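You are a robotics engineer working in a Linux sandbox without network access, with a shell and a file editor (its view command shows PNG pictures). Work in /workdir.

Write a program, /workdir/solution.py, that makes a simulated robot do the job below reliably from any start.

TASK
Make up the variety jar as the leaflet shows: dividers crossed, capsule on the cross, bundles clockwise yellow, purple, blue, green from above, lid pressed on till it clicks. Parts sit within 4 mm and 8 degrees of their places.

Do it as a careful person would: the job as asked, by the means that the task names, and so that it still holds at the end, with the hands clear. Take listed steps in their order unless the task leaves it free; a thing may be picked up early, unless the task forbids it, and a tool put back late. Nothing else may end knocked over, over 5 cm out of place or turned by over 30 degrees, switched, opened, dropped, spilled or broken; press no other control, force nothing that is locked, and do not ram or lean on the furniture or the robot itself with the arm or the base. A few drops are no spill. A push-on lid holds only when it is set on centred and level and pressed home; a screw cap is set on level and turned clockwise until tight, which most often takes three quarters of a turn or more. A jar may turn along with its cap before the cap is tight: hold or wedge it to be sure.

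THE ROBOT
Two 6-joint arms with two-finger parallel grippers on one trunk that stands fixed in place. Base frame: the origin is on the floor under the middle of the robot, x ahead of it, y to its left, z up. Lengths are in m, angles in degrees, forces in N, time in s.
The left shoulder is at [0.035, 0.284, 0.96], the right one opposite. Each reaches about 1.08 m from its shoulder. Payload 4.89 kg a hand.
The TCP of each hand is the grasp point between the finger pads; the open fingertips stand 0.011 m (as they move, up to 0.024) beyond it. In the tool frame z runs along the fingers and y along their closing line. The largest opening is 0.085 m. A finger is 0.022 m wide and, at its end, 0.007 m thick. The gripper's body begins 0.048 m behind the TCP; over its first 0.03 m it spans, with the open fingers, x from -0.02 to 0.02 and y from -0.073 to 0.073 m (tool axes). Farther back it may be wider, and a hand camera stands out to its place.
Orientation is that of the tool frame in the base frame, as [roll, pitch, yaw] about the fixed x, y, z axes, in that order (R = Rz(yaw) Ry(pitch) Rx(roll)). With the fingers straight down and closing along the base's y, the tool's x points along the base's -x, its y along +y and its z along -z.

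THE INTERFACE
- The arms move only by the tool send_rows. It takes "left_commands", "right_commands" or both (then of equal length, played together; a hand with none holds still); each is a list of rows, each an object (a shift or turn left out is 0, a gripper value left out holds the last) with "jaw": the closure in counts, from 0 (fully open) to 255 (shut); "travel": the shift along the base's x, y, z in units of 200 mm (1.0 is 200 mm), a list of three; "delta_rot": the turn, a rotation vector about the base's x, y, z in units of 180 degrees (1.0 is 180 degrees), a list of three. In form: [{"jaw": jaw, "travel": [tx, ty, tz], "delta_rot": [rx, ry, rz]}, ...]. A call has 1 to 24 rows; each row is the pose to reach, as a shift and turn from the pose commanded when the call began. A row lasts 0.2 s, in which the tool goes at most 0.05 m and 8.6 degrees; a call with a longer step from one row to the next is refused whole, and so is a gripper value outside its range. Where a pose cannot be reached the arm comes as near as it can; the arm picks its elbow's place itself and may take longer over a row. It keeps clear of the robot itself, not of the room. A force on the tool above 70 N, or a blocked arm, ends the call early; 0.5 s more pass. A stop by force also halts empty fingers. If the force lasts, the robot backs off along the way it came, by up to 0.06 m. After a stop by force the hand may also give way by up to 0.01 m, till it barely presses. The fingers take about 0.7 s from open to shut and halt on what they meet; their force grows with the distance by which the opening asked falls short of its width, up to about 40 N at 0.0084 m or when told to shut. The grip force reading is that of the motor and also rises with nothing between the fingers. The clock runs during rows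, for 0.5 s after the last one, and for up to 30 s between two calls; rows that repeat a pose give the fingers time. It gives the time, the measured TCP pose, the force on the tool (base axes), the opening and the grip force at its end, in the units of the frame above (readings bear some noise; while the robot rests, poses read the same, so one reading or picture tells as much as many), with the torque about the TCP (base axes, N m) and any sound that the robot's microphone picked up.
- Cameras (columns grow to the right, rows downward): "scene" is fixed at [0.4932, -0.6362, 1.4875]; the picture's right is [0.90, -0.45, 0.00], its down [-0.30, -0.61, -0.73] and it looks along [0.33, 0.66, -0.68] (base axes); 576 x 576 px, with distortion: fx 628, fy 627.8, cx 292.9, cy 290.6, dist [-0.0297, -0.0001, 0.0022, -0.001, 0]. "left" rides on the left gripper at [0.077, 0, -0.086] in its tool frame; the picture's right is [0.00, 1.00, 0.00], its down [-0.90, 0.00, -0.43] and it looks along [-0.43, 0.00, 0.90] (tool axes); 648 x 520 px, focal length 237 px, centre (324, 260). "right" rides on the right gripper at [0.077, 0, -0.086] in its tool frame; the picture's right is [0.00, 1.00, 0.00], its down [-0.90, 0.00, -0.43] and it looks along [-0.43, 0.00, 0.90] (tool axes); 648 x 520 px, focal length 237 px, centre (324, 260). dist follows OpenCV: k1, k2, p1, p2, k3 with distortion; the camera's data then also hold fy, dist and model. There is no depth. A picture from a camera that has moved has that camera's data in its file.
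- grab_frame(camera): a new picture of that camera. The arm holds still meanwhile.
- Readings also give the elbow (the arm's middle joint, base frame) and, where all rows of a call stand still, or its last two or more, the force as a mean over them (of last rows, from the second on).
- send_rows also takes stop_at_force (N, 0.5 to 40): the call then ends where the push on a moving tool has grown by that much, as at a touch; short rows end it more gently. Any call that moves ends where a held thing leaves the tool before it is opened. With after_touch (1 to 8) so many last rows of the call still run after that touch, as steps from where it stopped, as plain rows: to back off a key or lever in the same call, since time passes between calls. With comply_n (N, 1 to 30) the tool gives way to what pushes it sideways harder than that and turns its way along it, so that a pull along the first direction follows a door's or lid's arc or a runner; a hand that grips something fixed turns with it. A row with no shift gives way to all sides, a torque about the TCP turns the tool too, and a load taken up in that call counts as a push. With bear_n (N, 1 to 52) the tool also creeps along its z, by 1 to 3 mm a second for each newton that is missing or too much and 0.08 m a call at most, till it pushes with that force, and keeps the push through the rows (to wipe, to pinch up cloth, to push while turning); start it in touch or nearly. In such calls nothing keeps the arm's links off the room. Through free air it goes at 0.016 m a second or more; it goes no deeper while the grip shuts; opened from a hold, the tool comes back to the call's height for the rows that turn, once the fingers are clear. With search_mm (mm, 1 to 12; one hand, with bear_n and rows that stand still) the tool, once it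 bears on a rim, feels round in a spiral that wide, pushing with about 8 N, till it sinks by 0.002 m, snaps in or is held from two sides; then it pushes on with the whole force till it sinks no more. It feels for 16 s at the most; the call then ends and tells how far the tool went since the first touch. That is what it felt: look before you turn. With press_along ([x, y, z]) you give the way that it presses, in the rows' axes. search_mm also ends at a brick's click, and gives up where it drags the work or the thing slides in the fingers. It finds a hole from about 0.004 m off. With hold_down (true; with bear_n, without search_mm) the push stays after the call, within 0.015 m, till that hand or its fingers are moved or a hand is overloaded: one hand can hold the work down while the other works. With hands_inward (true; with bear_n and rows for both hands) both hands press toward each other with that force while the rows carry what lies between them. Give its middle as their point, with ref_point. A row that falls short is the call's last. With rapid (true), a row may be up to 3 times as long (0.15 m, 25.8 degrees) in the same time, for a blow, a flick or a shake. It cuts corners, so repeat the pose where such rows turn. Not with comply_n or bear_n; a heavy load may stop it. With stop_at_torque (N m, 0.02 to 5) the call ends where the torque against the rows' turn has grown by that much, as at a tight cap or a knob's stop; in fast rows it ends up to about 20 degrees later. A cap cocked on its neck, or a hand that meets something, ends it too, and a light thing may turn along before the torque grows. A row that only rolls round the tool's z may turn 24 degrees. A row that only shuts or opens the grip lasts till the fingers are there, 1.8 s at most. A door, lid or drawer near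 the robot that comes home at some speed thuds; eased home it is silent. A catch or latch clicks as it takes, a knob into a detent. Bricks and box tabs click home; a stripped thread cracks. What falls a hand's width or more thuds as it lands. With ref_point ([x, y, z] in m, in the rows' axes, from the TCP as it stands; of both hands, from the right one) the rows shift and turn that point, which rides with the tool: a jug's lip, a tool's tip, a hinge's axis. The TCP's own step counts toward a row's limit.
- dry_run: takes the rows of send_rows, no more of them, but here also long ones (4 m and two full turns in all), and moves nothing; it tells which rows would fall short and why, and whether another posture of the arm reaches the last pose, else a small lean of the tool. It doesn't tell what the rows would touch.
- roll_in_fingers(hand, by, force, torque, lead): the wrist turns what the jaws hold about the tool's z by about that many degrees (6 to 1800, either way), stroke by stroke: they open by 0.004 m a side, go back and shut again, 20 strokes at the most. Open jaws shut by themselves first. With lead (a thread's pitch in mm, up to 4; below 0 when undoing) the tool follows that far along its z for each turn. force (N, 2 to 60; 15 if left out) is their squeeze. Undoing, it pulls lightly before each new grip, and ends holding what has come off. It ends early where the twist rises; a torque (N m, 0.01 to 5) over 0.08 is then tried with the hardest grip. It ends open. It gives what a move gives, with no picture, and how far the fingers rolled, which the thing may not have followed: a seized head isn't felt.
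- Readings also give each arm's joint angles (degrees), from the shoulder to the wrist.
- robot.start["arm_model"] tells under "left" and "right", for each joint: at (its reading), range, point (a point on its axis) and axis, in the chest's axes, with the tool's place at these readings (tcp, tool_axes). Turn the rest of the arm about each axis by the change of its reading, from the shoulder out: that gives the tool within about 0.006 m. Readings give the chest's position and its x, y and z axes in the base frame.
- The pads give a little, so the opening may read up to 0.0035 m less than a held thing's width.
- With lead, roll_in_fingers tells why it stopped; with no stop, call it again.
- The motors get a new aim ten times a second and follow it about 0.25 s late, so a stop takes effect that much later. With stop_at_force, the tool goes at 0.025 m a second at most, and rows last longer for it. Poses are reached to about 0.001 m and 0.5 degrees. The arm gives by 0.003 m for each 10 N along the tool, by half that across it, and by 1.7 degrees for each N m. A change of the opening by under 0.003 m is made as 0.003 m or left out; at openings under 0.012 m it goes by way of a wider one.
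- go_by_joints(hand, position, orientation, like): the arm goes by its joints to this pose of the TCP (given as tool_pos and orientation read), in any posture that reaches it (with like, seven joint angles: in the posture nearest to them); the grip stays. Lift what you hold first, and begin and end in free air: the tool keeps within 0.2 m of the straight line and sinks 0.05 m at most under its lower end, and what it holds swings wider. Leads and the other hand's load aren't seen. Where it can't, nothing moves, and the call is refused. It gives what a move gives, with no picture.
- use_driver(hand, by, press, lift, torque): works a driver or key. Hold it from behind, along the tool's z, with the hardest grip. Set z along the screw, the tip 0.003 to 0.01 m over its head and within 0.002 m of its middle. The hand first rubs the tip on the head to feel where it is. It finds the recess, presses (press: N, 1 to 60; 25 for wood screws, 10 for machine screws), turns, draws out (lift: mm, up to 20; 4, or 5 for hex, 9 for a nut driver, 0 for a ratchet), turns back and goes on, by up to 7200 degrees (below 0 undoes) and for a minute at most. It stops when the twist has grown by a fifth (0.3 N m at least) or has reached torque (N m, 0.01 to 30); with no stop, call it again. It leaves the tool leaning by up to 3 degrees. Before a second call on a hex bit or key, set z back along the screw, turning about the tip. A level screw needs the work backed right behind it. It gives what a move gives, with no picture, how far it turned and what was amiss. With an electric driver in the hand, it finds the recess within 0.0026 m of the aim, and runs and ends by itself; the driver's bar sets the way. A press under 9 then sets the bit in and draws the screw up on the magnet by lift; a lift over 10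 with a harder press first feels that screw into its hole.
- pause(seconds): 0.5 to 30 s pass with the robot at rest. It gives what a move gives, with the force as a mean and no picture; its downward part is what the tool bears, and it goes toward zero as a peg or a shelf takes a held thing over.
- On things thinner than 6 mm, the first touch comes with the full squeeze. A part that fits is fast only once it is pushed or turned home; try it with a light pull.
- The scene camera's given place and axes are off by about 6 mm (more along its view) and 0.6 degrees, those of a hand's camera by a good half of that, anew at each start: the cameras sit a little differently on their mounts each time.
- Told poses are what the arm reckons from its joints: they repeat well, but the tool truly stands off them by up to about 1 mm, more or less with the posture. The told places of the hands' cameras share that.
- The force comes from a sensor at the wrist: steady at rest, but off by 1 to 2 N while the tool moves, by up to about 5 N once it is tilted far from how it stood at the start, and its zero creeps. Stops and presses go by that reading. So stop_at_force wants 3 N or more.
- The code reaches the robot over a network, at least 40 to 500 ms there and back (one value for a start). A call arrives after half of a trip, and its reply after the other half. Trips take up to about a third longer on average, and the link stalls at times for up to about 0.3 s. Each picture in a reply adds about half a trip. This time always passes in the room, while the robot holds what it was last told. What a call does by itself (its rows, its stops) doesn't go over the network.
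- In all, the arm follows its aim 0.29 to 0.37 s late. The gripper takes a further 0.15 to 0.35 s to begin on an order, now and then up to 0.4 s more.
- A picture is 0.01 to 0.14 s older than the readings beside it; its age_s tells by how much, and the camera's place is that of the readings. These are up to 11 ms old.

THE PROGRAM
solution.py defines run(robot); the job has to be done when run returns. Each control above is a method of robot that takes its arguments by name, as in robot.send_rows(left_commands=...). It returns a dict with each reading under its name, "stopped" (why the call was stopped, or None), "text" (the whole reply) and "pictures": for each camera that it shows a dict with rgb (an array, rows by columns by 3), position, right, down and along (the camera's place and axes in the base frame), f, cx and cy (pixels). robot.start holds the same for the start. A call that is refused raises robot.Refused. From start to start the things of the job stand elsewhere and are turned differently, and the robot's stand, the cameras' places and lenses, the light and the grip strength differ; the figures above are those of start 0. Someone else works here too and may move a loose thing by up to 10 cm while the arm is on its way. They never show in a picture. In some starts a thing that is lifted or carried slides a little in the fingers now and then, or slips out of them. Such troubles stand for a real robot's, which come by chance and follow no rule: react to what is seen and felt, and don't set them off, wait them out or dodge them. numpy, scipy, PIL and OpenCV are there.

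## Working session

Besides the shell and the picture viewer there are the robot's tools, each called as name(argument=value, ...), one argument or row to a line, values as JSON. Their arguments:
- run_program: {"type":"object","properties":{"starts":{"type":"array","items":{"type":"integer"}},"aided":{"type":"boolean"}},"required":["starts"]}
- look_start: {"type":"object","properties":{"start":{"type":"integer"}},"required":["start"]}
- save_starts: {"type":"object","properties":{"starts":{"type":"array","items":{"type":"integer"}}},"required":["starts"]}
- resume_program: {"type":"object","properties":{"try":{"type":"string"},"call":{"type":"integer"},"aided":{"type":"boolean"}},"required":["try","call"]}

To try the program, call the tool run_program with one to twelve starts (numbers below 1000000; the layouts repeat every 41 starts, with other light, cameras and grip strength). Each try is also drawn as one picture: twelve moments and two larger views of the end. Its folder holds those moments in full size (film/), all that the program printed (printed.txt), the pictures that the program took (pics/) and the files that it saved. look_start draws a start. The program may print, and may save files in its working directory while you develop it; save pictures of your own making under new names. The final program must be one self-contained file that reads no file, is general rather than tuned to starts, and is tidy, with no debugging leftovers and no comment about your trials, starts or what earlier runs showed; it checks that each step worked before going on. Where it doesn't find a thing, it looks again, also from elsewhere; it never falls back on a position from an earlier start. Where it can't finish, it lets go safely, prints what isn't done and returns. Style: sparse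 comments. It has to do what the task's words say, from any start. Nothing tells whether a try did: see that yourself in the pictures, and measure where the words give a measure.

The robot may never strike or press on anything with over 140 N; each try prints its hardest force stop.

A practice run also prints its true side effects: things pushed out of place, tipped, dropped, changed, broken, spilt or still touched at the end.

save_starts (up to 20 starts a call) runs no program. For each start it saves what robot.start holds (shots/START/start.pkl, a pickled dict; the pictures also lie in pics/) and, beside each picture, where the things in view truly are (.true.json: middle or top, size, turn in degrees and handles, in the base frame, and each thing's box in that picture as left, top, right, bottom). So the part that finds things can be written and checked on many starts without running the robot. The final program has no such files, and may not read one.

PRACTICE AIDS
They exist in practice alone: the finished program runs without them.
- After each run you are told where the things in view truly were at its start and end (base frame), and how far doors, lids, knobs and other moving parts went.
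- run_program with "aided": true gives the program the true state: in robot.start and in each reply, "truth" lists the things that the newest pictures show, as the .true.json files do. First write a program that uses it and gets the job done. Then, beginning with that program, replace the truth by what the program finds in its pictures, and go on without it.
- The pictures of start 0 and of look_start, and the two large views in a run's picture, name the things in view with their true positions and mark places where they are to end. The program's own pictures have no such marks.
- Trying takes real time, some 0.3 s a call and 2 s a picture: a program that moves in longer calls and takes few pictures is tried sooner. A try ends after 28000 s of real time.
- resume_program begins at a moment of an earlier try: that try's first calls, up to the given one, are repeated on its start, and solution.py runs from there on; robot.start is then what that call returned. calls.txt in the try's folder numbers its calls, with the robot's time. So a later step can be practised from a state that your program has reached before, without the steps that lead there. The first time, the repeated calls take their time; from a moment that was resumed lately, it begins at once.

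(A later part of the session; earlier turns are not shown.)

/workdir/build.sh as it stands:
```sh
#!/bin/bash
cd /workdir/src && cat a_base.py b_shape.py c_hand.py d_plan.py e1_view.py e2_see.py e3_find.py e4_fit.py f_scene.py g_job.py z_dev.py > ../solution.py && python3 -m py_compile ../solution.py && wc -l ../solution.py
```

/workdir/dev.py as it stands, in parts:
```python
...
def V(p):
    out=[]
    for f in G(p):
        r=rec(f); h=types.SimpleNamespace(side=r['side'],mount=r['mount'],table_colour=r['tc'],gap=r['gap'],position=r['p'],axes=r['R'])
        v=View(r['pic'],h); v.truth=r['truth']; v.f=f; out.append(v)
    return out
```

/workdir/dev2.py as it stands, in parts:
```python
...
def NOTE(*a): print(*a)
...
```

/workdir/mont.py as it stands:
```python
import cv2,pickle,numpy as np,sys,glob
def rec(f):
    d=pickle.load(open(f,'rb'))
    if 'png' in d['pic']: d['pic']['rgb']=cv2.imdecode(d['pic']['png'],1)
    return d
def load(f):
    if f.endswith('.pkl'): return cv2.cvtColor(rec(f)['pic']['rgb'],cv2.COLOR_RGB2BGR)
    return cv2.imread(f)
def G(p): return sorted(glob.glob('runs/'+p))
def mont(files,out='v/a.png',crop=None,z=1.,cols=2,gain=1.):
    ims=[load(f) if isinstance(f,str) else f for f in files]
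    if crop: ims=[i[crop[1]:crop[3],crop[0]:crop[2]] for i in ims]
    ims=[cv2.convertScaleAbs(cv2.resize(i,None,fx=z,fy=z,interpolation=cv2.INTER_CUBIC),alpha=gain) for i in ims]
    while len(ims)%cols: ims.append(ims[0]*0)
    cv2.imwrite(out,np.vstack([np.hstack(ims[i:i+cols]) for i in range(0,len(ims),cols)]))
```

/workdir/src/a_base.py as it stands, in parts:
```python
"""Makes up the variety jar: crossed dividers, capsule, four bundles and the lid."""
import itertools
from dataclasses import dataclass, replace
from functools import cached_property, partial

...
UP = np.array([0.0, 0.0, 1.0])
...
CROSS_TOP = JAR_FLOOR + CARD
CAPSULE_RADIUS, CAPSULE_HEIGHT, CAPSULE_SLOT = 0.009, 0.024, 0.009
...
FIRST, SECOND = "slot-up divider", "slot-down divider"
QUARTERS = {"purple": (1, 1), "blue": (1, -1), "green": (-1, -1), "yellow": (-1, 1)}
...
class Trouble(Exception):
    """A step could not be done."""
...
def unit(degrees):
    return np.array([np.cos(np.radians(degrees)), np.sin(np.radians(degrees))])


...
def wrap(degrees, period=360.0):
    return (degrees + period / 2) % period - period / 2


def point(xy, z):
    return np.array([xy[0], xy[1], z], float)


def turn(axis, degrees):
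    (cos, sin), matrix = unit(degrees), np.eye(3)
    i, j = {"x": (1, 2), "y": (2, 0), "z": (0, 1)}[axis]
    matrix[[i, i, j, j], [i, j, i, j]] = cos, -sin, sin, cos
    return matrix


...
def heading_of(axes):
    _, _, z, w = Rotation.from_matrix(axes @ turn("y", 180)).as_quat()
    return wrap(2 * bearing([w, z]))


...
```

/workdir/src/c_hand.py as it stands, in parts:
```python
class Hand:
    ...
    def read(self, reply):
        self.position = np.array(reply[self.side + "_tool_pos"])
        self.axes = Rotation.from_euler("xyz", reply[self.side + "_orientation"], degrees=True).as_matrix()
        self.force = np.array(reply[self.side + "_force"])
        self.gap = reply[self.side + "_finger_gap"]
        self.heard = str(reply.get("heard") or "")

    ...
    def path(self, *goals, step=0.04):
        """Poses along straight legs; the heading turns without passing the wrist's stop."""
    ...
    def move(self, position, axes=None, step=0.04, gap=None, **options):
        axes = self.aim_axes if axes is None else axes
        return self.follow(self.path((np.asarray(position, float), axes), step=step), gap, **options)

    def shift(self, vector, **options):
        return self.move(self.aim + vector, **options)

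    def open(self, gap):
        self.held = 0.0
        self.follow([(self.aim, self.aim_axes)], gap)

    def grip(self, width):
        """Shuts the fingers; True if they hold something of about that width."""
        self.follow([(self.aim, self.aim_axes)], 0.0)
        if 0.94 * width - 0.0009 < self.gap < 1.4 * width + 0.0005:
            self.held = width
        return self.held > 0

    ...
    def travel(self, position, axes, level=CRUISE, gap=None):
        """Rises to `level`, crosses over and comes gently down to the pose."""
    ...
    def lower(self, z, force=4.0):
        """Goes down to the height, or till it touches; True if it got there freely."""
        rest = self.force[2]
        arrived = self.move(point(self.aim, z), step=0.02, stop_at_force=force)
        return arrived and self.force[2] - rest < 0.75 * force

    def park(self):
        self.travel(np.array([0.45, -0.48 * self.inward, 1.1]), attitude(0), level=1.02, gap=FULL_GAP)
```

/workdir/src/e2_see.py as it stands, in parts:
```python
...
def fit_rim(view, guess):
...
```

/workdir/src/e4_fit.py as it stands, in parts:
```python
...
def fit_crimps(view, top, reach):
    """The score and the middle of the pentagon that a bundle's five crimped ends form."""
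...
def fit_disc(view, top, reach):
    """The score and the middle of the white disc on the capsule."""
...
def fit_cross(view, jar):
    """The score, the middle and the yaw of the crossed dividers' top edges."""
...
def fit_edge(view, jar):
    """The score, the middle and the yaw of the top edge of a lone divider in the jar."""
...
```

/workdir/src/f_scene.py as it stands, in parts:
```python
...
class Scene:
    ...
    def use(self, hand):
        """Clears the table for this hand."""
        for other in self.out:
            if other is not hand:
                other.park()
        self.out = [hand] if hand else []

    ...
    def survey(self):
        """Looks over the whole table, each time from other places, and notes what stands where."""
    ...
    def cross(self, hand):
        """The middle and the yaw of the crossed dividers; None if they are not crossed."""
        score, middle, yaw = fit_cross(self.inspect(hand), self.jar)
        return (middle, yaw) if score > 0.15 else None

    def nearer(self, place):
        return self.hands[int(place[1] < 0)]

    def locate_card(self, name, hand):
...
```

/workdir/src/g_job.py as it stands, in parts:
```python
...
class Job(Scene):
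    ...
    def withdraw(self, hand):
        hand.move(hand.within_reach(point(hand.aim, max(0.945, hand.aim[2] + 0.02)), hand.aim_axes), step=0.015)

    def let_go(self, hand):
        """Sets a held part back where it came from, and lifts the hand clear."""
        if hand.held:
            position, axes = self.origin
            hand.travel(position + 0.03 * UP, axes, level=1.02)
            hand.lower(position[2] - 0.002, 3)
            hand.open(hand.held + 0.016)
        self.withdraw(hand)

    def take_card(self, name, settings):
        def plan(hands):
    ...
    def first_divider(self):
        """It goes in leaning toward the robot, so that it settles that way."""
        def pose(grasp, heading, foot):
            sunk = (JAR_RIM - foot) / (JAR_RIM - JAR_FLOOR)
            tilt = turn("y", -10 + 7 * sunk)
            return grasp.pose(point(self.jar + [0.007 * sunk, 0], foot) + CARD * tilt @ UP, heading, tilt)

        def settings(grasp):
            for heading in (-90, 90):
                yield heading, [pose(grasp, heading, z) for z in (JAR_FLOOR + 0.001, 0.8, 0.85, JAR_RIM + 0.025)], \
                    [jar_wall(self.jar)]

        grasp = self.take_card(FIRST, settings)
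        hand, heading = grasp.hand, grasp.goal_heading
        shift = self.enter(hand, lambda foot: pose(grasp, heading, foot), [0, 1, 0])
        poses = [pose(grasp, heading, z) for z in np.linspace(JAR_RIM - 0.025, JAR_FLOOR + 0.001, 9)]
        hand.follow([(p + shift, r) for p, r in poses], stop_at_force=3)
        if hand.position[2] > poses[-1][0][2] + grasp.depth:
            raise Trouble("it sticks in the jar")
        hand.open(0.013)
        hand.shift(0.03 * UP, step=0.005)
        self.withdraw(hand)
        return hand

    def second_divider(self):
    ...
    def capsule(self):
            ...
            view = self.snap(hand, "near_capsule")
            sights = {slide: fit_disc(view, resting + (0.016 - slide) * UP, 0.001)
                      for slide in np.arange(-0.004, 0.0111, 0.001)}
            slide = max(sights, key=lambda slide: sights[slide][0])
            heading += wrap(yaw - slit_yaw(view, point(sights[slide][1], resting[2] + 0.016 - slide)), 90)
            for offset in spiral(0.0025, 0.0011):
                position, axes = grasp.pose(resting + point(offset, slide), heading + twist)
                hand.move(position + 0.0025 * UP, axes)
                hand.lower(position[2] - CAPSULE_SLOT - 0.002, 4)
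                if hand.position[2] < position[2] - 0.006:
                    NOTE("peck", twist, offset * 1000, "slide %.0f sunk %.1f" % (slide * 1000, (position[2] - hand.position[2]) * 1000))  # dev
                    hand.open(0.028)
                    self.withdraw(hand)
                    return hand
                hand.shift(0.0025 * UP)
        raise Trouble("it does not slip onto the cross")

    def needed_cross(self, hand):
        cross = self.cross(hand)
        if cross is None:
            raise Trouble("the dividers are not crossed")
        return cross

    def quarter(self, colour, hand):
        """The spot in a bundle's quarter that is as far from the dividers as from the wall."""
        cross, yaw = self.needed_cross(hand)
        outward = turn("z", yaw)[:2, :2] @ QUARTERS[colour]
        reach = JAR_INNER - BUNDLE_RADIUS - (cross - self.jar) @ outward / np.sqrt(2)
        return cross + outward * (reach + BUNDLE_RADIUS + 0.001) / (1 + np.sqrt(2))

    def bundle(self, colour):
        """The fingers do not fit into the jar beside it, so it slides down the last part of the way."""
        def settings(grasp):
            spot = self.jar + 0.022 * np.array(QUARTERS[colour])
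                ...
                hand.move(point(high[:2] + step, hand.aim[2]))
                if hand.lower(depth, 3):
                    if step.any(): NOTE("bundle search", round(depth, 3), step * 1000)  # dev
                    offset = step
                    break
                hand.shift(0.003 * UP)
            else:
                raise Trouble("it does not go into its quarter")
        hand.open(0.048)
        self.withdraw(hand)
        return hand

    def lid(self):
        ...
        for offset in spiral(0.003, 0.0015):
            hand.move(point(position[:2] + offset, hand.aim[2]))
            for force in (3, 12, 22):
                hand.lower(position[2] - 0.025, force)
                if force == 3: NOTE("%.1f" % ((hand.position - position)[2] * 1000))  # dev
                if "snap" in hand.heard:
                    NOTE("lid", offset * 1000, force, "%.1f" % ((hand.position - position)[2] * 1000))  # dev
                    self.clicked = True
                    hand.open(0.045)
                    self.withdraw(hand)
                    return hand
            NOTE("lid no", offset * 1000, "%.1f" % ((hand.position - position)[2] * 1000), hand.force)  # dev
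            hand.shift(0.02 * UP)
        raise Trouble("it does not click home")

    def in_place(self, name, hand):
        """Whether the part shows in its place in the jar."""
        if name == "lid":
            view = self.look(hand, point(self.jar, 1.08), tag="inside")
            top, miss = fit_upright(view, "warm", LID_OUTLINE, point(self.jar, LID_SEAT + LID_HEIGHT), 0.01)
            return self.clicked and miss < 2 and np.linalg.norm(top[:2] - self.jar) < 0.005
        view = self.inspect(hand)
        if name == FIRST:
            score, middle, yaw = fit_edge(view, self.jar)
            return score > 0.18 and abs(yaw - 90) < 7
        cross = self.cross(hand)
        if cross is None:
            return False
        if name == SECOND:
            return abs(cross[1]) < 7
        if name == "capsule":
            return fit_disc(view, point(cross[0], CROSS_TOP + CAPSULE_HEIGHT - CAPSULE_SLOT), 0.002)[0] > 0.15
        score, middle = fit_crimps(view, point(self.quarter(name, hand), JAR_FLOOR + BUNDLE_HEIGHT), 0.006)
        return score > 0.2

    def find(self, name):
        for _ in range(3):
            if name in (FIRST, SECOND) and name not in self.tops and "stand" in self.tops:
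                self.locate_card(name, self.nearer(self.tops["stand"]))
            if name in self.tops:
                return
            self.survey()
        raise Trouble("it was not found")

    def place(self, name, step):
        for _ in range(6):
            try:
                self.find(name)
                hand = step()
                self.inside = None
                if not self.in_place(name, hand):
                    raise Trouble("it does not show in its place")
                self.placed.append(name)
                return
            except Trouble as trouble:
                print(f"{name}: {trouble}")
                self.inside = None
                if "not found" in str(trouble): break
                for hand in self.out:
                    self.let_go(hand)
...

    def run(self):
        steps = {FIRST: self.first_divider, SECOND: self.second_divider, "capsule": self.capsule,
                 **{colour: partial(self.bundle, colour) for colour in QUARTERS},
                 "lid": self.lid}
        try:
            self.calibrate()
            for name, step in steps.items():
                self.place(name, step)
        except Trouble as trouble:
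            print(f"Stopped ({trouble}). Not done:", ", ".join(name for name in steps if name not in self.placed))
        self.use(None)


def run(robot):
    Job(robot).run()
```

```bash
cd /workdir && python3 - <<'EOF'
import re
p='src/g_job.py'; s=open(p).read()
s=s.replace('''        if hand.held:
            position, axes = self.origin
            hand.travel(position + 0.03 * UP, axes, level=1.02)
            hand.lower(position[2] - 0.002, 3)
            hand.open(hand.held + 0.016)
        self.withdraw(hand)
''','''        if hand.held:
            position, axes = self.origin
            with suppress(Trouble):
                hand.travel(position + 0.03 * UP, axes, level=1.02)
                hand.lower(position[2] - 0.002, 3)
            hand.open(hand.gap + 0.016)
        self.withdraw(hand)
''')
s=s.replace('''        hand.shift(0.03 * UP, step=0.005)
        self.withdraw(hand)
        return hand
''','''        hand.shift(0.03 * UP, step=0.005)
''')
s=s.replace('''        hand.open(0.013)
        self.withdraw(hand)
        return hand
''','''        hand.open(0.013)
''')
s=s.replace('''        hand.open(0.048)
        self.withdraw(hand)
        return hand
''','''        hand.open(0.048)
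''')
s=s.replace('''                    hand.open(0.045)
                    self.withdraw(hand)
                    return hand
''','''                    hand.open(0.045)
                    return
''')
s=s.replace('''                hand.lower(position[2] - CAPSULE_SLOT - 0.002, 4)
                if hand.position[2] < position[2] - 0.006:
''','''                hand.sink(position[2] - CAPSULE_SLOT - 0.002, 4)
                if hand.position[2] < position[2] - 0.007:
''')
s=s.replace('''                    hand.open(0.028)
                    self.withdraw(hand)
                    return hand
                hand.shift(0.0025 * UP)
        raise Trouble("it does not slip onto the cross")
''','''                    hand.open(0.028)
                    self.straighten(hand)
                    return
                hand.move(position + 0.0025 * UP)
        raise Trouble("it does not slip onto the cross")

    def straighten(self, hand):
        """Turns the cross square by the capsule, round which the open fingers stand."""
        position, axes = hand.aim, hand.aim_axes
        for _ in range(3):
            self.withdraw(hand)
            self.inside = None
            cross, yaw = self.needed_cross(hand)
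            if abs(yaw) < 3:
                return
            NOTE("straighten", yaw)  # dev
            hand.travel(position, axes, gap=0.028)
            if hand.grip(2 * CAPSULE_RADIUS):
                axes = turn("z", -yaw) @ axes
                hand.move(position, axes)
            hand.open(0.028)
''')
old=s[s.index('    def find(self, name):'):s.index('    def run(self):')]
new='''    def find(self, name):
        if name in (FIRST, SECOND) and name not in self.tops and "stand" in self.tops:
            self.locate_card(name, self.nearer(self.tops["stand"]))
        if name not in self.tops:
            self.survey()
        if name not in self.tops:
            raise Trouble("it was not found")

    def place(self, name, step):
        for _ in range(8):
            try:
                self.find(name)
                step()
            except Trouble as trouble:
                print(f"{name}: {trouble}")
            with suppress(Trouble):
                hand, self.inside = self.out[0], None
                self.let_go(hand)
                if name not in self.tops and self.in_place(name, hand):
                    self.placed.append(name)
                    return
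        raise Trouble("too many attempts")

'''
s=s.replace(old,new)
s=s.replace('''        self.use(None)
''','''        with suppress(Trouble):
            self.use(None)
''')
open(p,'w').write(s)
p='src/a_base.py'; s=open(p).read()
s=s.replace("import itertools\n","import itertools\nfrom contextlib import suppress\n")
open(p,'w').write(s)
p='src/c_hand.py'; s=open(p).read()
s=s.replace('''    def park(self):''','''    def sink(self, z, force):
        """Lowers again after each touch, as long as that gains depth."""
        before = np.inf
        while self.position[2] < before - 0.0005:
            before = self.position[2]
            if self.lower(z, force):
                return

    def park(self):''')
open(p,'w').write(s)
EOF
grep -n "return hand" src/g_job.py; ./build.sh
```

```text
1286 ../solution.py
```

```bash
cd /workdir && cat > inp.py <<'EOF'
from dev import *
import collections
R=collections.defaultdict(list)
for v in V('0[23][37]_*/*inside*')+V('024_*/*inside*'):
    if v.eye[2]>1.06: continue
    T=v.truth
    jt=[t for t in T if 'variety' in t['name']]
    if not jt: continue
    jar=fit_rim(v,np.array(jt[0]['centre'][:2]))
    if jar is None: continue
    inj=lambda k:[t for t in T if k in t['name'] and np.linalg.norm(t['centre'][:2]-jar)<0.05]
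    n=len(inj('slotted')); cap=len(inj('capsule')); B=inj('small bundle')
    if n<2 and not B:
        s,m,y=fit_edge(v,jar); R['edge',n].append(s)
    s,m,y=fit_cross(v,jar); R['cross',max(n,2*bool(B))].append(s)
    if s>0.15:
        if not B: R['disc',cap].append(fit_disc(v,point(m,CROSS_TOP+CAPSULE_HEIGHT-CAPSULE_SLOT),0.002)[0])
        for c,q in QUARTERS.items():
            p=m+0.022*np.array(q)
            there=any(np.linalg.norm(t['centre'][:2]-p)<0.012 for t in B)
            R['crimp',int(there)].append(fit_crimps(v,point(p,0.86),0.006)[0])
for k in sorted(R): print(k,len(R[k]),np.sort(R[k])[[0,1,len(R[k])//2,-2,-1]])
EOF
python3 inp.py
```

```text
('crimp', 0) 455 [0.02 0.02 0.06 0.2  0.21]
('crimp', 1) 353 [0.36 0.37 0.62 0.78 0.81]
('cross', 0) 29 [0.01 0.01 0.01 0.02 0.02]
('cross', 1) 43 [0.03 0.03 0.04 0.15 0.16]
('cross', 2) 200 [0.28 0.28 0.45 0.64 0.67]
('disc', 0) 34 [0.02 0.02 0.03 0.05 0.05]
('disc', 1) 41 [0.33 0.33 0.38 0.42 0.42]
('edge', 0) 29 [0.04 0.04 0.06 0.57 0.67]
('edge', 1) 43 [0.18 0.21 0.36 0.58 0.65]
```

```bash
cd /workdir && sed -i "s/s,m,y=fit_edge(v,jar); R\['edge',n\].append(s)/s,m,y=fit_edge(v,jar); R['edge',n].append(s)\n        if (n==0 and s>0.1) or (n==1 and s<0.24): print('edge',v.f,n,s,y)/; s/^    if s>0.15:/    if 0.08<s<0.3: print('cross',v.f,n,s,y)\n    if s>0.15:/" inp.py && python3 inp.py | grep runs
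```

```text
cross runs/023_start2/047_right_inside.pkl 2 0.29377043 0.0
cross runs/023_start2/053_right_inside.pkl 2 0.28061408 0.0
cross runs/023_start2/059_right_inside.pkl 2 0.2824417 0.0
edge runs/027_start19/017_left_inside.pkl 0 0.5497587 90
edge runs/033_start19/017_left_inside.pkl 0 0.5722527 90
edge runs/024_start14/044_left_inside.pkl 1 0.21303299 90
cross runs/024_start14/044_left_inside.pkl 1 0.092392385 0.0
edge runs/024_start14/051_left_inside.pkl 1 0.18406156 90
edge runs/024_start14/058_left_inside.pkl 1 0.22651722 90
cross runs/024_start14/058_left_inside.pkl 1 0.081691764 1.0
edge runs/024_start16/017_left_inside.pkl 0 0.2405539 86
edge runs/024_start18/016_left_inside.pkl 0 0.6704465 90
cross runs/024_start9/037_left_inside.pkl 1 0.1524719 0.0
cross runs/024_start9/044_left_inside.pkl 1 0.16052046 0.0
```

```bash
cd /workdir && sed -i 's/return score > 0.18 and abs(yaw - 90) < 7/return score > 0.13 and abs(yaw - 90) < 7/; s/        return score > 0.2$/        return score > 0.28/' src/g_job.py && sed -i 's/return (middle, yaw) if score > 0.15 else None/return (middle, yaw) if score > 0.22 else None/' src/f_scene.py && ./build.sh && cat > res.py <<'EOF'
import sys,glob,re,json,os
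for d in sorted(glob.glob('runs/%s*'%sys.argv[1])):
    print(os.path.basename(d), open(d+'/printed.txt').read().strip().replace('\n',' | ')[:int(sys.argv[2]) if len(sys.argv)>2 else 600])
EOF
ls runs/033_start56 | grep -v pkl
```

```text
1286 ../solution.py
calls.txt
film
film.png
pics
printed.txt
solution.py
```

run_program(
  starts=[41,43,45,46,47,50,51,52],
  aided=true,
)

```text
start 41: the program ran to its end; ended at 509 s after 249 calls; force stops 0; side effects: none; picture: runs/037_start41/film.png
truly, at the start (base frame, m): slotted divider middle [0.807, 0.26, 0.798], turned -68.0 degrees; slotted divider middle [0.862, 0.282, 0.798], turned -68.0 degrees; drying capsule middle [0.799, -0.052, 0.752], turned 126.0 degrees; small bundle middle [0.85, -0.297, 0.799], turned -73.0 degrees; small bundle middle [0.726, -0.267, 0.799], turned -61.0 degrees; small bundle middle [0.773, -0.344, 0.799], turned -49.0 degrees; small bundle middle [0.803, -0.22, 0.799], turned -37.0 degrees; knobbed copper lid middle [0.754, 0.448, 0.757], turned 8.0 degrees; divider stand middle [0.835, 0.271, 0.755], turned -68.0 degrees; bundle tray middle [0.788, -0.282, 0.748], turned -58.0 degrees; variety jar middle [0.775, 0.03, 0.817], turned -90.0 degrees
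truly, at the end (base frame, m): slotted divider middle [0.776, 0.03, 0.8], turned 89.0 degrees; slotted divider middle [0.776, 0.03, 0.8], turned -1.0 degrees; small bundle middle [0.753, 0.053, 0.805], turned -80.0 degrees; small bundle middle [0.754, 0.007, 0.805], turned -56.0 degrees; small bundle middle [0.798, 0.009, 0.805], turned -52.0 degrees; knobbed copper lid middle [0.775, 0.03, 0.894], turned 8.0 degrees
mesh 4; right 110 20 0 -0.0075 0.018; peck 0 [0. 0.] slide 2 sunk 10.9; 1.1; lid [0. 0.] 12 -0.1;

start 43: the program ran to its end; ended at 394 s after 227 calls; force stops 0; side effects: none; picture: runs/037_start43/film.png
truly, at the start (base frame, m): slotted divider middle [0.825, 0.289, 0.798], turned -114.0 degrees; slotted divider middle [0.88, 0.265, 0.798], turned -114.0 degrees; drying capsule middle [0.907, 0.021, 0.752], turned 67.0 degrees; small bundle middle [0.838, -0.222, 0.799], turned -79.0 degrees; small bundle middle [0.718, -0.181, 0.799], turned -67.0 degrees; small bundle middle [0.758, -0.262, 0.799], turned -55.0 degrees; small bundle middle [0.798, -0.141, 0.799], turned -43.0 degrees; knobbed copper lid middle [0.686, 0.18, 0.757], turned 73.0 degrees; bundle tray middle [0.778, -0.201, 0.748], turned -64.0 degrees; variety jar middle [0.775, 0.03, 0.817], turned -90.0 degrees
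truly, at the end (base frame, m): slotted divider middle [0.777, 0.029, 0.8], turned -90.0 degrees; slotted divider middle [0.776, 0.029, 0.8], turned -180.0 degrees; small bundle middle [0.753, 0.053, 0.805], turned -79.0 degrees; small bundle middle [0.754, 0.007, 0.805], turned -66.0 degrees; small bundle middle [0.799, 0.009, 0.805], turned -59.0 degrees; knobbed copper lid middle [0.775, 0.03, 0.894], turned 73.0 degrees
mesh 4; peck 0 [0. 0.] slide 0 sunk 9.3; 1.4; lid [0. 0.] 12 0.3;

start 45: the program ran to its end; ended at 469 s after 257 calls; force stops 0; side effects: none; picture: runs/037_start45/film.png
truly, at the start (base frame, m): slotted divider middle [0.794, 0.17, 0.798], turned -72.0 degrees; slotted divider middle [0.851, 0.189, 0.798], turned -72.0 degrees; drying capsule middle [0.676, -0.069, 0.752], turned 3.0 degrees; small bundle middle [0.949, -0.352, 0.799], turned -112.0 degrees; small bundle middle [0.871, -0.252, 0.799], turned -100.0 degrees; small bundle middle [0.859, -0.341, 0.799], turned -88.0 degrees; small bundle middle [0.96, -0.263, 0.799], turned -76.0 degrees; knobbed copper lid middle [0.864, 0.528, 0.757], turned 128.0 degrees; variety jar middle [0.775, 0.03, 0.817], turned -90.0 degrees; divider stand middle [0.822, 0.18, 0.755], turned -72.0 degrees
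truly, at the end (base frame, m): slotted divider middle [0.775, 0.03, 0.8], turned 90.0 degrees; slotted divider middle [0.775, 0.03, 0.8], turned 0.0 degrees; small bundle middle [0.752, 0.053, 0.805], turned -112.0 degrees; small bundle middle [0.752, 0.008, 0.805], turned -101.0 degrees; small bundle middle [0.797, 0.009, 0.805], turned -88.0 degrees; knobbed copper lid middle [0.774, 0.03, 0.894], turned 136.0 degrees
mesh 4; peck 0 [0. 0.] slide 0 sunk 9.6;    ! left stopped in row 12 (left hand): the held thing left the tool; the commanded pose is now the measured one [0.819 0.278 0.96 ] 0.0 t 400.9
   heard thud 400.9
lid: it slipped out of the fingers
-4.7; lid [0. 0.] 12 -6.1;

start 46: the program ran to its end; ended at 472 s after 226 calls; force stops 0; side effects: none; picture: runs/037_start46/film.png
truly, at the start (base frame, m): slotted divider middle [0.696, 0.285, 0.798], turned -86.0 degrees; slotted divider middle [0.756, 0.289, 0.798], turned -86.0 degrees; drying capsule middle [0.724, 0.158, 0.752], turned 40.0 degrees; small bundle middle [0.808, -0.409, 0.799], turned -104.0 degrees; small bundle middle [0.716, -0.321, 0.799], turned -92.0 degrees; small bundle middle [0.718, -0.411, 0.799], turned -80.0 degrees; small bundle middle [0.806, -0.319, 0.799], turned -68.0 degrees; knobbed copper lid middle [0.705, 0.542, 0.757], turned 148.0 degrees; bundle tray middle [0.762, -0.365, 0.748], turned -89.0 degrees; divider stand middle [0.726, 0.287, 0.755], turned -86.0 degrees; variety jar middle [0.775, 0.03, 0.817], turned -90.0 degrees
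truly, at the end (base frame, m): slotted divider middle [0.773, 0.029, 0.8], turned 90.0 degrees; slotted divider middle [0.773, 0.029, 0.8], turned 0.0 degrees; small bundle middle [0.751, 0.051, 0.805], turned -97.0 degrees; small bundle middle [0.751, 0.006, 0.805], turned -93.0 degrees; small bundle middle [0.795, 0.007, 0.805], turned -77.0 degrees; knobbed copper lid middle [0.774, 0.029, 0.894], turned 148.0 degrees
mesh 4; peck 0 [0. 0.] slide 0 sunk 9.5; 0.9; lid [0. 0.] 12 -0.3;

start 47: the program ran to its end; ended at 458 s after 245 calls; force stops 0; side effects: none; picture: runs/037_start47/film.png
truly, at the start (base frame, m): slotted divider middle [0.68, 0.395, 0.798], turned -77.0 degrees; slotted divider middle [0.738, 0.409, 0.798], turned -77.0 degrees; drying capsule middle [0.856, 0.176, 0.752], turned -79.0 degrees; small bundle middle [0.8, -0.221, 0.799], turned -140.0 degrees; small bundle middle [0.778, -0.096, 0.799], turned -128.0 degrees; small bundle middle [0.726, -0.17, 0.799], turned -116.0 degrees; small bundle middle [0.851, -0.147, 0.799], turned -104.0 degrees; knobbed copper lid middle [0.707, 0.574, 0.757], turned 168.0 degrees; divider stand middle [0.709, 0.402, 0.755], turned -77.0 degrees; variety jar middle [0.775, 0.13, 0.817], turned -90.0 degrees; bundle tray middle [0.789, -0.159, 0.748], turned -125.0 degrees
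truly, at the end (base frame, m): slotted divider middle [0.777, 0.129, 0.8], turned 90.0 degrees; slotted divider middle [0.777, 0.129, 0.8], turned 0.0 degrees; drying capsule middle [0.777, 0.129, 0.854], turned -180.0 degrees; small bundle middle [0.754, 0.152, 0.805], turned -112.0 degrees; small bundle middle [0.755, 0.107, 0.805], turned -122.0 degrees; small bundle middle [0.799, 0.108, 0.805], turned -117.0 degrees; knobbed copper lid middle [0.776, 0.13, 0.894], turned 168.0 degrees; divider stand middle [0.699, 0.4, 0.755], turned -77.0 degrees
mesh 3; capsule: it has moved
peck 0 [0. 0.] slide 2 sunk 10.9; 1.7; lid [0. 0.] 12 0.4;

start 50: the program ran to its end; ended at 535 s after 240 calls; force stops 0; side effects: none; picture: runs/037_start50/film.png
truly, at the start (base frame, m): slotted divider middle [0.905, 0.154, 0.798], turned -79.0 degrees; slotted divider middle [0.964, 0.165, 0.798], turned -79.0 degrees; drying capsule middle [0.819, 0.252, 0.752], turned 138.0 degrees; small bundle middle [0.95, -0.41, 0.799], turned -97.0 degrees; small bundle middle [0.849, -0.334, 0.799], turned -85.0 degrees; small bundle middle [0.861, -0.423, 0.799], turned -73.0 degrees; small bundle middle [0.938, -0.321, 0.799], turned -61.0 degrees; knobbed copper lid middle [0.967, 0.442, 0.757], turned -169.0 degrees
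truly, at the end (base frame, m): slotted divider middle [0.876, -0.018, 0.8], turned -90.0 degrees; slotted divider middle [0.876, -0.019, 0.8], turned 1.0 degrees; small bundle middle [0.854, 0.005, 0.805], turned -75.0 degrees; small bundle middle [0.855, -0.045, 0.805], turned -83.0 degrees; small bundle middle [0.898, -0.039, 0.805], turned -60.0 degrees; knobbed copper lid middle [0.875, -0.02, 0.894], turned -169.0 degrees
mesh 5; peck 0 [0. 0.] slide 1 sunk 10.2; lid: it has moved
1.4; lid [0. 0.] 12 0.1;

start 51: the program ran to its end; ended at 409 s after 232 calls; force stops 0; side effects: none; picture: runs/037_start51/film.png
truly, at the start (base frame, m): slotted divider middle [0.839, 0.229, 0.798], turned -88.0 degrees; slotted divider middle [0.899, 0.231, 0.798], turned -88.0 degrees; drying capsule middle [0.669, 0.161, 0.752], turned -50.0 degrees; small bundle middle [0.804, -0.206, 0.799], turned -84.0 degrees; small bundle middle [0.687, -0.155, 0.799], turned -72.0 degrees; small bundle middle [0.72, -0.239, 0.799], turned -60.0 degrees; small bundle middle [0.771, -0.123, 0.799], turned -48.0 degrees; knobbed copper lid middle [0.695, 0.426, 0.757], turned -132.0 degrees; bundle tray middle [0.746, -0.181, 0.748], turned -69.0 degrees; variety jar middle [0.775, 0.08, 0.817], turned -90.0 degrees; divider stand middle [0.869, 0.23, 0.755], turned -88.0 degrees
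truly, at the end (base frame, m): slotted divider middle [0.776, 0.079, 0.8], turned 90.0 degrees; slotted divider middle [0.776, 0.079, 0.8], turned 0.0 degrees; small bundle middle [0.753, 0.102, 0.805], turned -61.0 degrees; small bundle middle [0.753, 0.057, 0.805], turned -75.0 degrees; small bundle middle [0.797, 0.058, 0.805], turned -83.0 degrees; knobbed copper lid middle [0.775, 0.079, 0.894], turned -132.0 degrees
mesh 4; peck 0 [0. 0.] slide 2 sunk 11.1; 1.7; lid [0. 0.] 12 0.3;

start 52: the program ran to its end; ended at 478 s after 249 calls; force stops 0; side effects: none; picture: runs/037_start52/film.png
truly, at the start (base frame, m): slotted divider middle [0.812, 0.202, 0.798], turned -78.0 degrees; slotted divider middle [0.87, 0.214, 0.798], turned -78.0 degrees; drying capsule middle [0.88, -0.022, 0.752], turned 135.0 degrees; small bundle middle [0.773, -0.306, 0.799], turned -101.0 degrees; small bundle middle [0.677, -0.222, 0.799], turned -89.0 degrees; small bundle middle [0.683, -0.312, 0.799], turned -77.0 degrees; small bundle middle [0.767, -0.216, 0.799], turned -65.0 degrees; knobbed copper lid middle [0.761, 0.369, 0.757], turned 121.0 degrees; bundle tray middle [0.725, -0.264, 0.748], turned -86.0 degrees; divider stand middle [0.841, 0.208, 0.755], turned -78.0 degrees; variety jar middle [0.775, -0.02, 0.817], turned -90.0 degrees
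truly, at the end (base frame, m): slotted divider middle [0.774, -0.021, 0.8], turned 89.0 degrees; slotted divider middle [0.774, -0.021, 0.8], turned -1.0 degrees; small bundle middle [0.752, 0.001, 0.805], turned -102.0 degrees; small bundle middle [0.751, -0.044, 0.805], turned -89.0 degrees; small bundle middle [0.795, -0.044, 0.805], turned -81.0 degrees; knobbed copper lid middle [0.774, -0.021, 0.894], turned 121.0 degrees
mesh 4; right -50 0 0 0.0075 0.0181; peck 0 [0. 0.] slide 1 sunk 10.8; 1.1; lid [0. 0.] 12 0.0;
```

```bash
cd /workdir && cat > fin.py <<'EOF'
from dev import *
def final(d):
    last={}
    for f in G(d+'/*.pkl'):
        r=pickle.load(open(f,'rb')); T=r['truth'] or []
        for t in T:
            if 'variety' in t['name']: last['jar']=t
        if 'jar' not in last: continue
        j=np.array(last['jar']['centre'])
        for t in T:
            e=np.array(t['centre'])-j
            if np.hypot(*e[:2])<0.05 and t['centre'][2]<0.81 and 'small bundle' in t['name']: last[tuple(np.sign(e[:2]).astype(int))]=(t,e)
            if np.hypot(*e[:2])<0.05 and t['centre'][2]<0.83 and 'slotted' in t['name']: last['U' if t['tilt']<90 else 'D']=(t,e)
    return last
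if __name__=='__main__':
  for d in sorted(glob.glob('runs/'+sys.argv[1])):
    L=final(d[5:]); out=[]
    for q in QUARTERS.values():
        if q in L:
            t,e=L[q]; err=(e[:2]-0.022*np.array(q))*np.array(q)*1000; out.append('(%2.0f %2.0f)%s t%d'%(*err,'*' if np.hypot(*err)>2.9 else ' ',t['tilt']))
    if 'D' in L: print(d[5:], 'cross %2.0f %2.0f y%2.0f'%(*(L['D'][1][:2]*1000),wrap(L['D'][0]['yaw'],90)),*out)
EOF
python3 fin.py '0[23][3470]_*'; python3 -c "
import json;d=json.load(open('shots/0/pics/000_scene.true.json'))
for t in d['things']:
    if 'bundle' in t['name']: print(t); break
print([k for k in d])"
```

```text
020_start1 cross  0  0 y 0 ( 0  1)  t0 ( 1 -0)  t0 ( 0 -0)  t0 (-1 -1)  t0
020_start10 cross -1  0 y-1 ( 2 -1)  t0 (-1 -0)  t0 ( 1 -0)  t0 ( 1 -0)  t0
020_start12 cross -1  0 y 0 ( 1 -1)  t0 ( 0 -0)  t0 ( 0 -1)  t0 ( 0  0)  t0
020_start13 cross  1  0 y 1 ( 0 -1)  t0 (-1 -0)  t0 ( 2  1)  t0 ( 0 -1)  t0
020_start4 cross  0  0 y 0 (-1 -1)  t0 ( 0  0)  t0 (-1 -1)  t0 ( 0 -0)  t0
020_start5 cross  0  0 y 0 ( 0  0)  t0 ( 0 -0)  t0 ( 0 -1)  t0 (-1  0)  t0
020_start6 cross  1  0 y 0 ( 0  1)  t0 ( 0  1)  t0 ( 0  0)  t0 ( 1  1)  t0
023_start0 cross -1  0 y-1 ( 0 -1)  t0 (-1 -0)  t0 ( 0 -1)  t0 ( 1  1)  t0
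023_start2 cross  0  0 y 0 ( 1  1)  t0 (-1 -1)  t0 ( 0 -1)  t0 ( 1  1)  t0
023_start3 cross  0  0 y-2 ( 1  0)  t0 ( 1 -0)  t0 ( 0 -2)  t0 (-1  2)  t0
023_start4 cross  0  0 y 0 ( 1  1)  t0 ( 0  0)  t0 ( 0  0)  t0 (-1 -0)  t0
023_start5 cross  0 -1 y-1 (-2 -2)  t0 (-1  2)  t0 ( 1  1)  t0 ( 2 -1)  t0
023_start6 cross  0 -1 y-2 ( 1 -2)  t0 (-1  2)  t0 ( 1  1)  t0 ( 0 -0)  t0
024_start10 cross  0  0 y-1 ( 0 -1)  t0 (-1  1)  t0 ( 2 -0)  t0 ( 1  1)  t0
024_start11 cross  0  0 y 0
024_start12 cross -1  0 y 0 (-1 -1)  t0 ( 0 -0)  t0 ( 2 -0)  t0 ( 0  0)  t0
024_start13 cross  1  1 y 0 ( 0  0)  t0 ( 1 -0)  t0 ( 0 -0)  t0 ( 0  1)  t0
024_start15 cross  1 -1 y-4 ( 1  1)  t0 (-1  3)* t0 ( 1  0)  t0 (-2  1)  t0
024_start16 cross -1  0 y-1 ( 1 -2)  t0 ( 0  1)  t0 ( 1  0)  t0 (-0 -0)  t0
024_start17 cross -1  1 y 0 (-2  3)* t0 ( 0 -0)  t0 ( 1 -0)  t0 ( 2  0)  t0
024_start18 cross  0  0 y-1 ( 1  0)  t0 (-1  2)  t0 ( 1 -0)  t0 ( 1  1)  t0
024_start8 cross -1 -1 y 0 ( 0 -0)  t0 (-1  2)  t0 ( 1  1)  t0 ( 2 -1)  t0
024_start9 cross  0 -7 y 1
027_start14 cross  1  0 y-3 ( 3 -2)* t0 (-1  1)  t0 ( 1 -0)  t0 (-1  1)  t0
027_start19 cross  1 -1 y 0
027_start7 cross  2  0 y-1 ( 1  2)  t0 ( 1 -1)  t0 (-2 -0)  t0 (-2  2)  t0
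027_start9 cross  1  1 y 0 (-1  4)* t0 ( 0 -1)  t0 ( 1  0)  t0 ( 1  2)  t0
030_start11 cross  1 -1 y 0 ( 2 -1)  t0 ( 1  0)  t0 (-2  1)  t0 (-1  1)  t0
030_start19 cross  1 -1 y 0
033_start19 cross  0  0 y-1 ( 2 -2)  t0 (-2 -2)  t0 ( 1  1)  t0 (-1  1)  t0
033_start42 cross  0  0 y-1 ( 1 -1)  t0 ( 1 -0)  t0 ( 0 -0)  t0 (-1  3)* t0
033_start44 cross  1  0 y 1 ( 1 -1)  t0 ( 2 -1)  t0 (-2  2)  t0 (-2  3)* t0
033_start48 cross  0 -1 y 0 (-1  2)  t0 ( 0  1)  t0 ( 0  1)  t0 ( 1 -1)  t0
033_start49 cross  0  0 y 0 ( 1 -0)  t0 ( 0 -1)  t0 ( 0 -0)  t0 (-1  1)  t0
033_start56 cross -1  1 y-4 ( 1 -1)  t0 (-3  4)* t0 ( 3 -2)* t0 (-2  1)  t0
037_start41 cross  1  0 y-1 ( 1  0)  t0 ( 1 -1)  t0 (-1  1)  t0 ( 0  1)  t0
037_start43 cross  1 -1 y 0 ( 2  0)  t0 ( 2 -1)  t0 (-1  1)  t0 ( 0  1)  t0
037_start45 cross  1  0 y 0 ( 0  0)  t0 ( 1 -1)  t0 ( 0 -0)  t0 ( 0  1)  t0
037_start46 cross -1  0 y 0 ( 1 -1)  t0 (-1  0)  t0 ( 1  1)  t0 ( 1 -0)  t0
037_start47 cross  1 -1 y 0 (-1  3)* t0 ( 1  0)  t0 (-1  1)  t0 ( 0 -0)  t0
037_start50 cross  1  1 y 1 ( 0  3)* t0 ( 1 -3)* t0 (-2  3)* t0 (-1  3)* t0
037_start51 cross  1  0 y 0 ( 1  0)  t0 ( 0 -1)  t0 ( 0 -0)  t0 ( 0  1)  t0
037_start52 cross  0  0 y-1 ( 0 -1)  t0 (-1  1)  t0 ( 1  1)  t0 ( 0  0)  t0
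{'name': 'small bundle', 'centre': [0.85, -0.297, 0.799], 'size': [0.038, 0.038, 0.11], 'yaw': -73.0, 'tilt': 0, 'foot_top_z': [0.744, 0.854], 'box': [402, 402, 437, 469]}
['time_s', 'things']
```

View /workdir/start0/pics/000_scene.png

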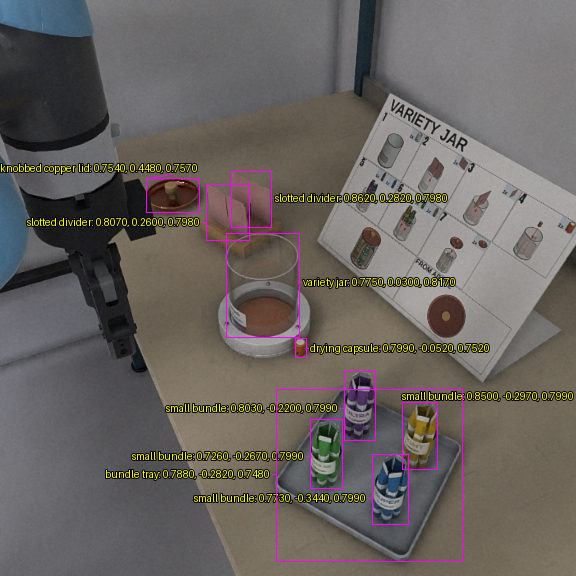

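View /workdir/runs/037_start50/film.png

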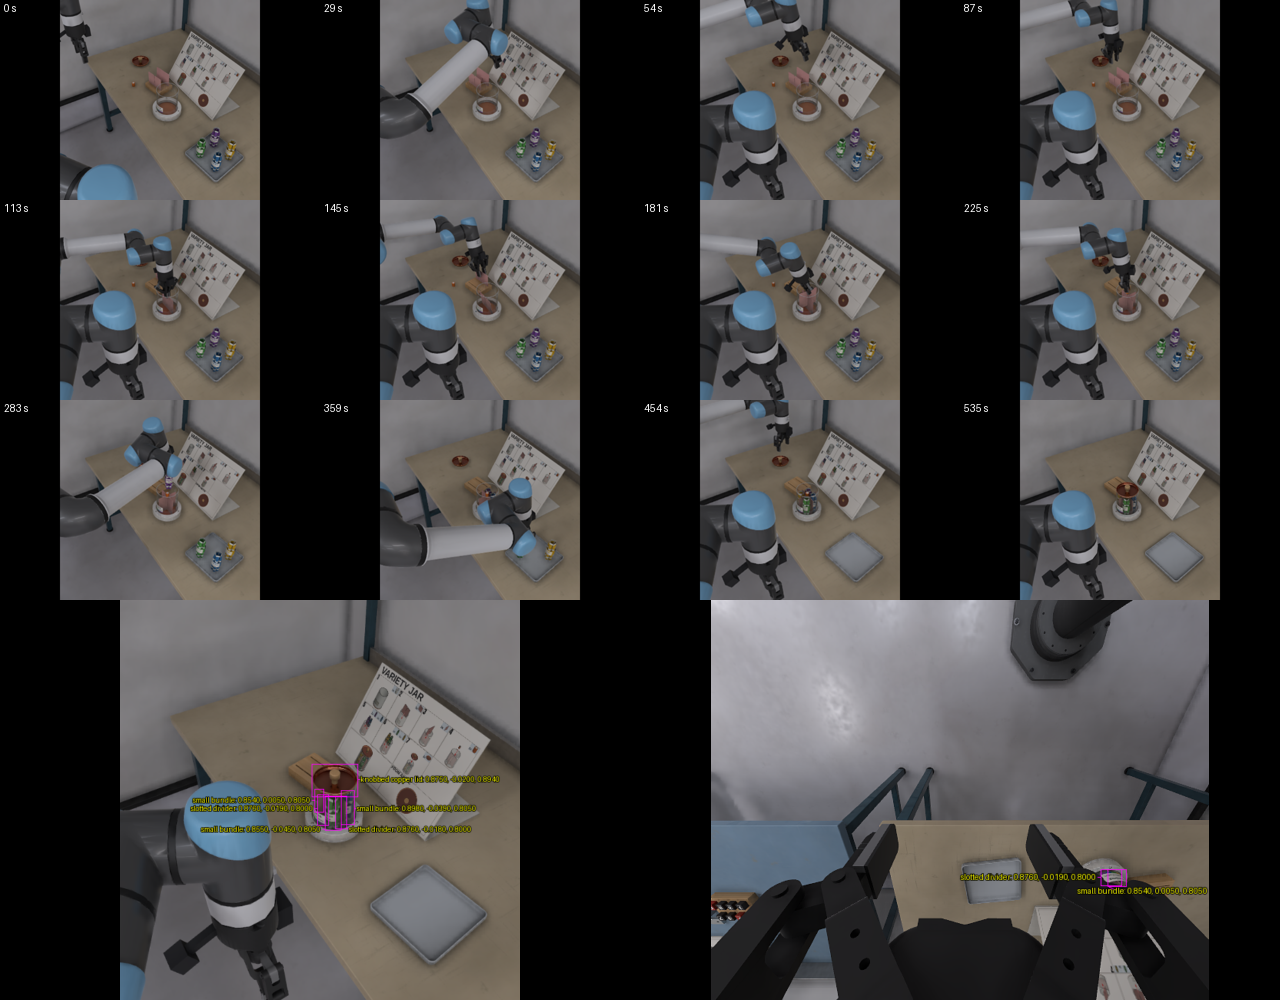

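```bash
cd /workdir && cat > bun.py <<'EOF'
from dev import *
rows=[]
for d in sorted(glob.glob('runs/0[23][3470]_*')):
    F=G(d[5:]+'/*.pkl'); Rr=[pickle.load(open(f,'rb')) for f in F]; jar=None
    for i,(f,r) in enumerate(zip(F,Rr)):
        T=r['truth'] or []
        for t in T:
            if 'variety' in t['name']: jar=np.array(t['centre'][:2])
        if f.endswith('over.pkl') and i+1<len(F):
            b=[t for t in T if 'small bundle' in t['name'] and t['centre'][2]>0.9]
            if not b: continue
            b=b[0]; q=np.sign(b['centre'][:2]-jar); e0=(b['centre'][:2]-jar-0.022*q)*1000
            T2=Rr[i+1]['truth']; c=[t for t in T2 if 'small bundle' in t['name'] and np.linalg.norm(t['centre'][:2]-jar-0.022*q)<0.01]
            if not c: continue
            e1=(c[0]['centre'][:2]-jar-0.022*q)*1000
            h=heading_of(r['R']); M=np.array([unit(h),unit(h+90)]); lean=np.degrees(np.arccos(-r['R'][2,2]))
            rows.append((*(M@e0),*(M@(e1-e0)),np.hypot(*e0),np.hypot(*e1),lean,b['tilt']))
            if np.hypot(*e1)>2.5: print(d[5:],q,'h %.0f lean %.0f tilt %d'%(h,lean,b['tilt']),'held',e0,'final',e1,'tool frame',M@e0,M@(e1-e0), 'bundle search' in open(d+'/printed.txt').read())
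rows=np.array(rows); print(len(rows),rows.mean(0),rows.std(0))
for lo,hi in((-1,2),(2,12),(12,22),(22,40)):
    m=(rows[:,6]>lo)&(rows[:,6]<=hi); print(lo,hi,m.sum(),rows[m].mean(0),rows[m].std(0))
EOF
python3 bun.py
```

```text
023_start5 [1. 1.] h 0 lean 10 tilt 0 held [0. 0.] final [-2. -2.] tool frame [ 0. -0.] [-2. -2.] False
024_start15 [ 1. -1.] h 15 lean 15 tilt 0 held [-2. -3.] final [-1. -4.] tool frame [-2.72 -2.37] [ 0.7  -1.23] False
024_start17 [1. 1.] h 0 lean 0 tilt 0 held [0. 0.] final [-1.  3.] tool frame [0. 0.] [-0.99  3.  ] False
024_start18 [ 1. -1.] h 30 lean 15 tilt 1 held [-2. -2.] final [-1. -3.] tool frame [-2.73 -0.75] [ 0.37 -1.36] False
027_start14 [1. 1.] h 30 lean 10 tilt 0 held [1. 0.] final [ 3. -1.] tool frame [ 0.87 -0.5 ] [ 1.24 -1.86] False
027_start9 [1. 1.] h 15 lean 20 tilt 0 held [0. 1.] final [-1.  3.] tool frame [0.25 0.97] [-0.46  2.19] False
033_start19 [1. 1.] h 30 lean 20 tilt 0 held [ 0. -1.] final [ 1. -3.] tool frame [-0.5  -0.87] [-0.13 -2.23] False
033_start19 [ 1. -1.] h 30 lean 15 tilt 0 held [-2. -3.] final [-2.  2.] tool frame [-3.23 -1.6 ] [2.5  4.33] False
033_start42 [-1.  1.] h 30 lean 5 tilt 0 held [1. 1.] final [1. 3.] tool frame [1.36 0.37] [0.99 1.74] False
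033_start44 [-1. -1.] h 0 lean 0 tilt 1 held [ 2. -1.] final [ 2. -3.] tool frame [ 2.   -1.01] [-0.01 -2.  ] False
033_start44 [-1.  1.] h 0 lean 0 tilt 1 held [ 1. -1.] final [2. 3.] tool frame [ 1. -1.] [1.01 4.  ] False
033_start56 [ 1. -1.] h 0 lean 15 tilt 0 held [-2. -1.] final [-3. -4.] tool frame [-2. -1.] [-1. -3.] False
033_start56 [-1. -1.] h 30 lean 5 tilt 0 held [-3.  1.] final [-2.  2.] tool frame [-2.09  2.37] [1.37 0.36] False
033_start56 [-1.  1.] h 30 lean 10 tilt 0 held [1. 2.] final [3. 2.] tool frame [1.87 1.23] [ 1.73 -1.  ] False
037_start47 [1. 1.] h 15 lean 21 tilt 1 held [ 3. -1.] final [-1.  3.] tool frame [ 2.64 -1.74] [-2.83  4.9 ] False
037_start50 [1. 1.] h 15 lean 20 tilt 0 held [1. 2.] final [0. 3.] tool frame [1.48 1.68] [-0.71  1.22] False
037_start50 [ 1. -1.] h 15 lean 15 tilt 0 held [1. 1.] final [1. 3.] tool frame [1.22 0.71] [0.51 1.93] False
037_start50 [-1. -1.] h -0 lean 10 tilt 0 held [-0.  1.] final [ 2. -3.] tool frame [-0.01  1.  ] [ 2.03 -3.99] False
037_start50 [-1.  1.] h 30 lean 10 tilt 0 held [2. 2.] final [2. 3.] tool frame [2.73 0.75] [0.49 0.87] False
128 [-0.03  0.02  0.2  -0.01  1.31  1.54  5.89  0.22] [1.14 1.07 0.75 1.28 0.85 0.96 6.15 0.41]
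-1 2 52 [-0.04 -0.06  0.08  0.08  1.18  1.39  0.2   0.23] [1.   0.91 0.62 1.05 0.65 0.75 0.1  0.42]
2 12 56 [ 0.03  0.35  0.36 -0.28  1.23  1.45  7.1   0.2 ] [1.05 0.94 0.72 1.01 0.79 0.93 2.5  0.4 ]
12 22 20 [-0.16 -0.74  0.07  0.51  1.89  2.18 17.29  0.25] [1.62 1.33 1.03 2.04 1.17 1.26 2.56 0.43]
22 40 0 [nan nan nan nan nan nan nan nan] [nan nan nan nan nan nan nan nan]
```

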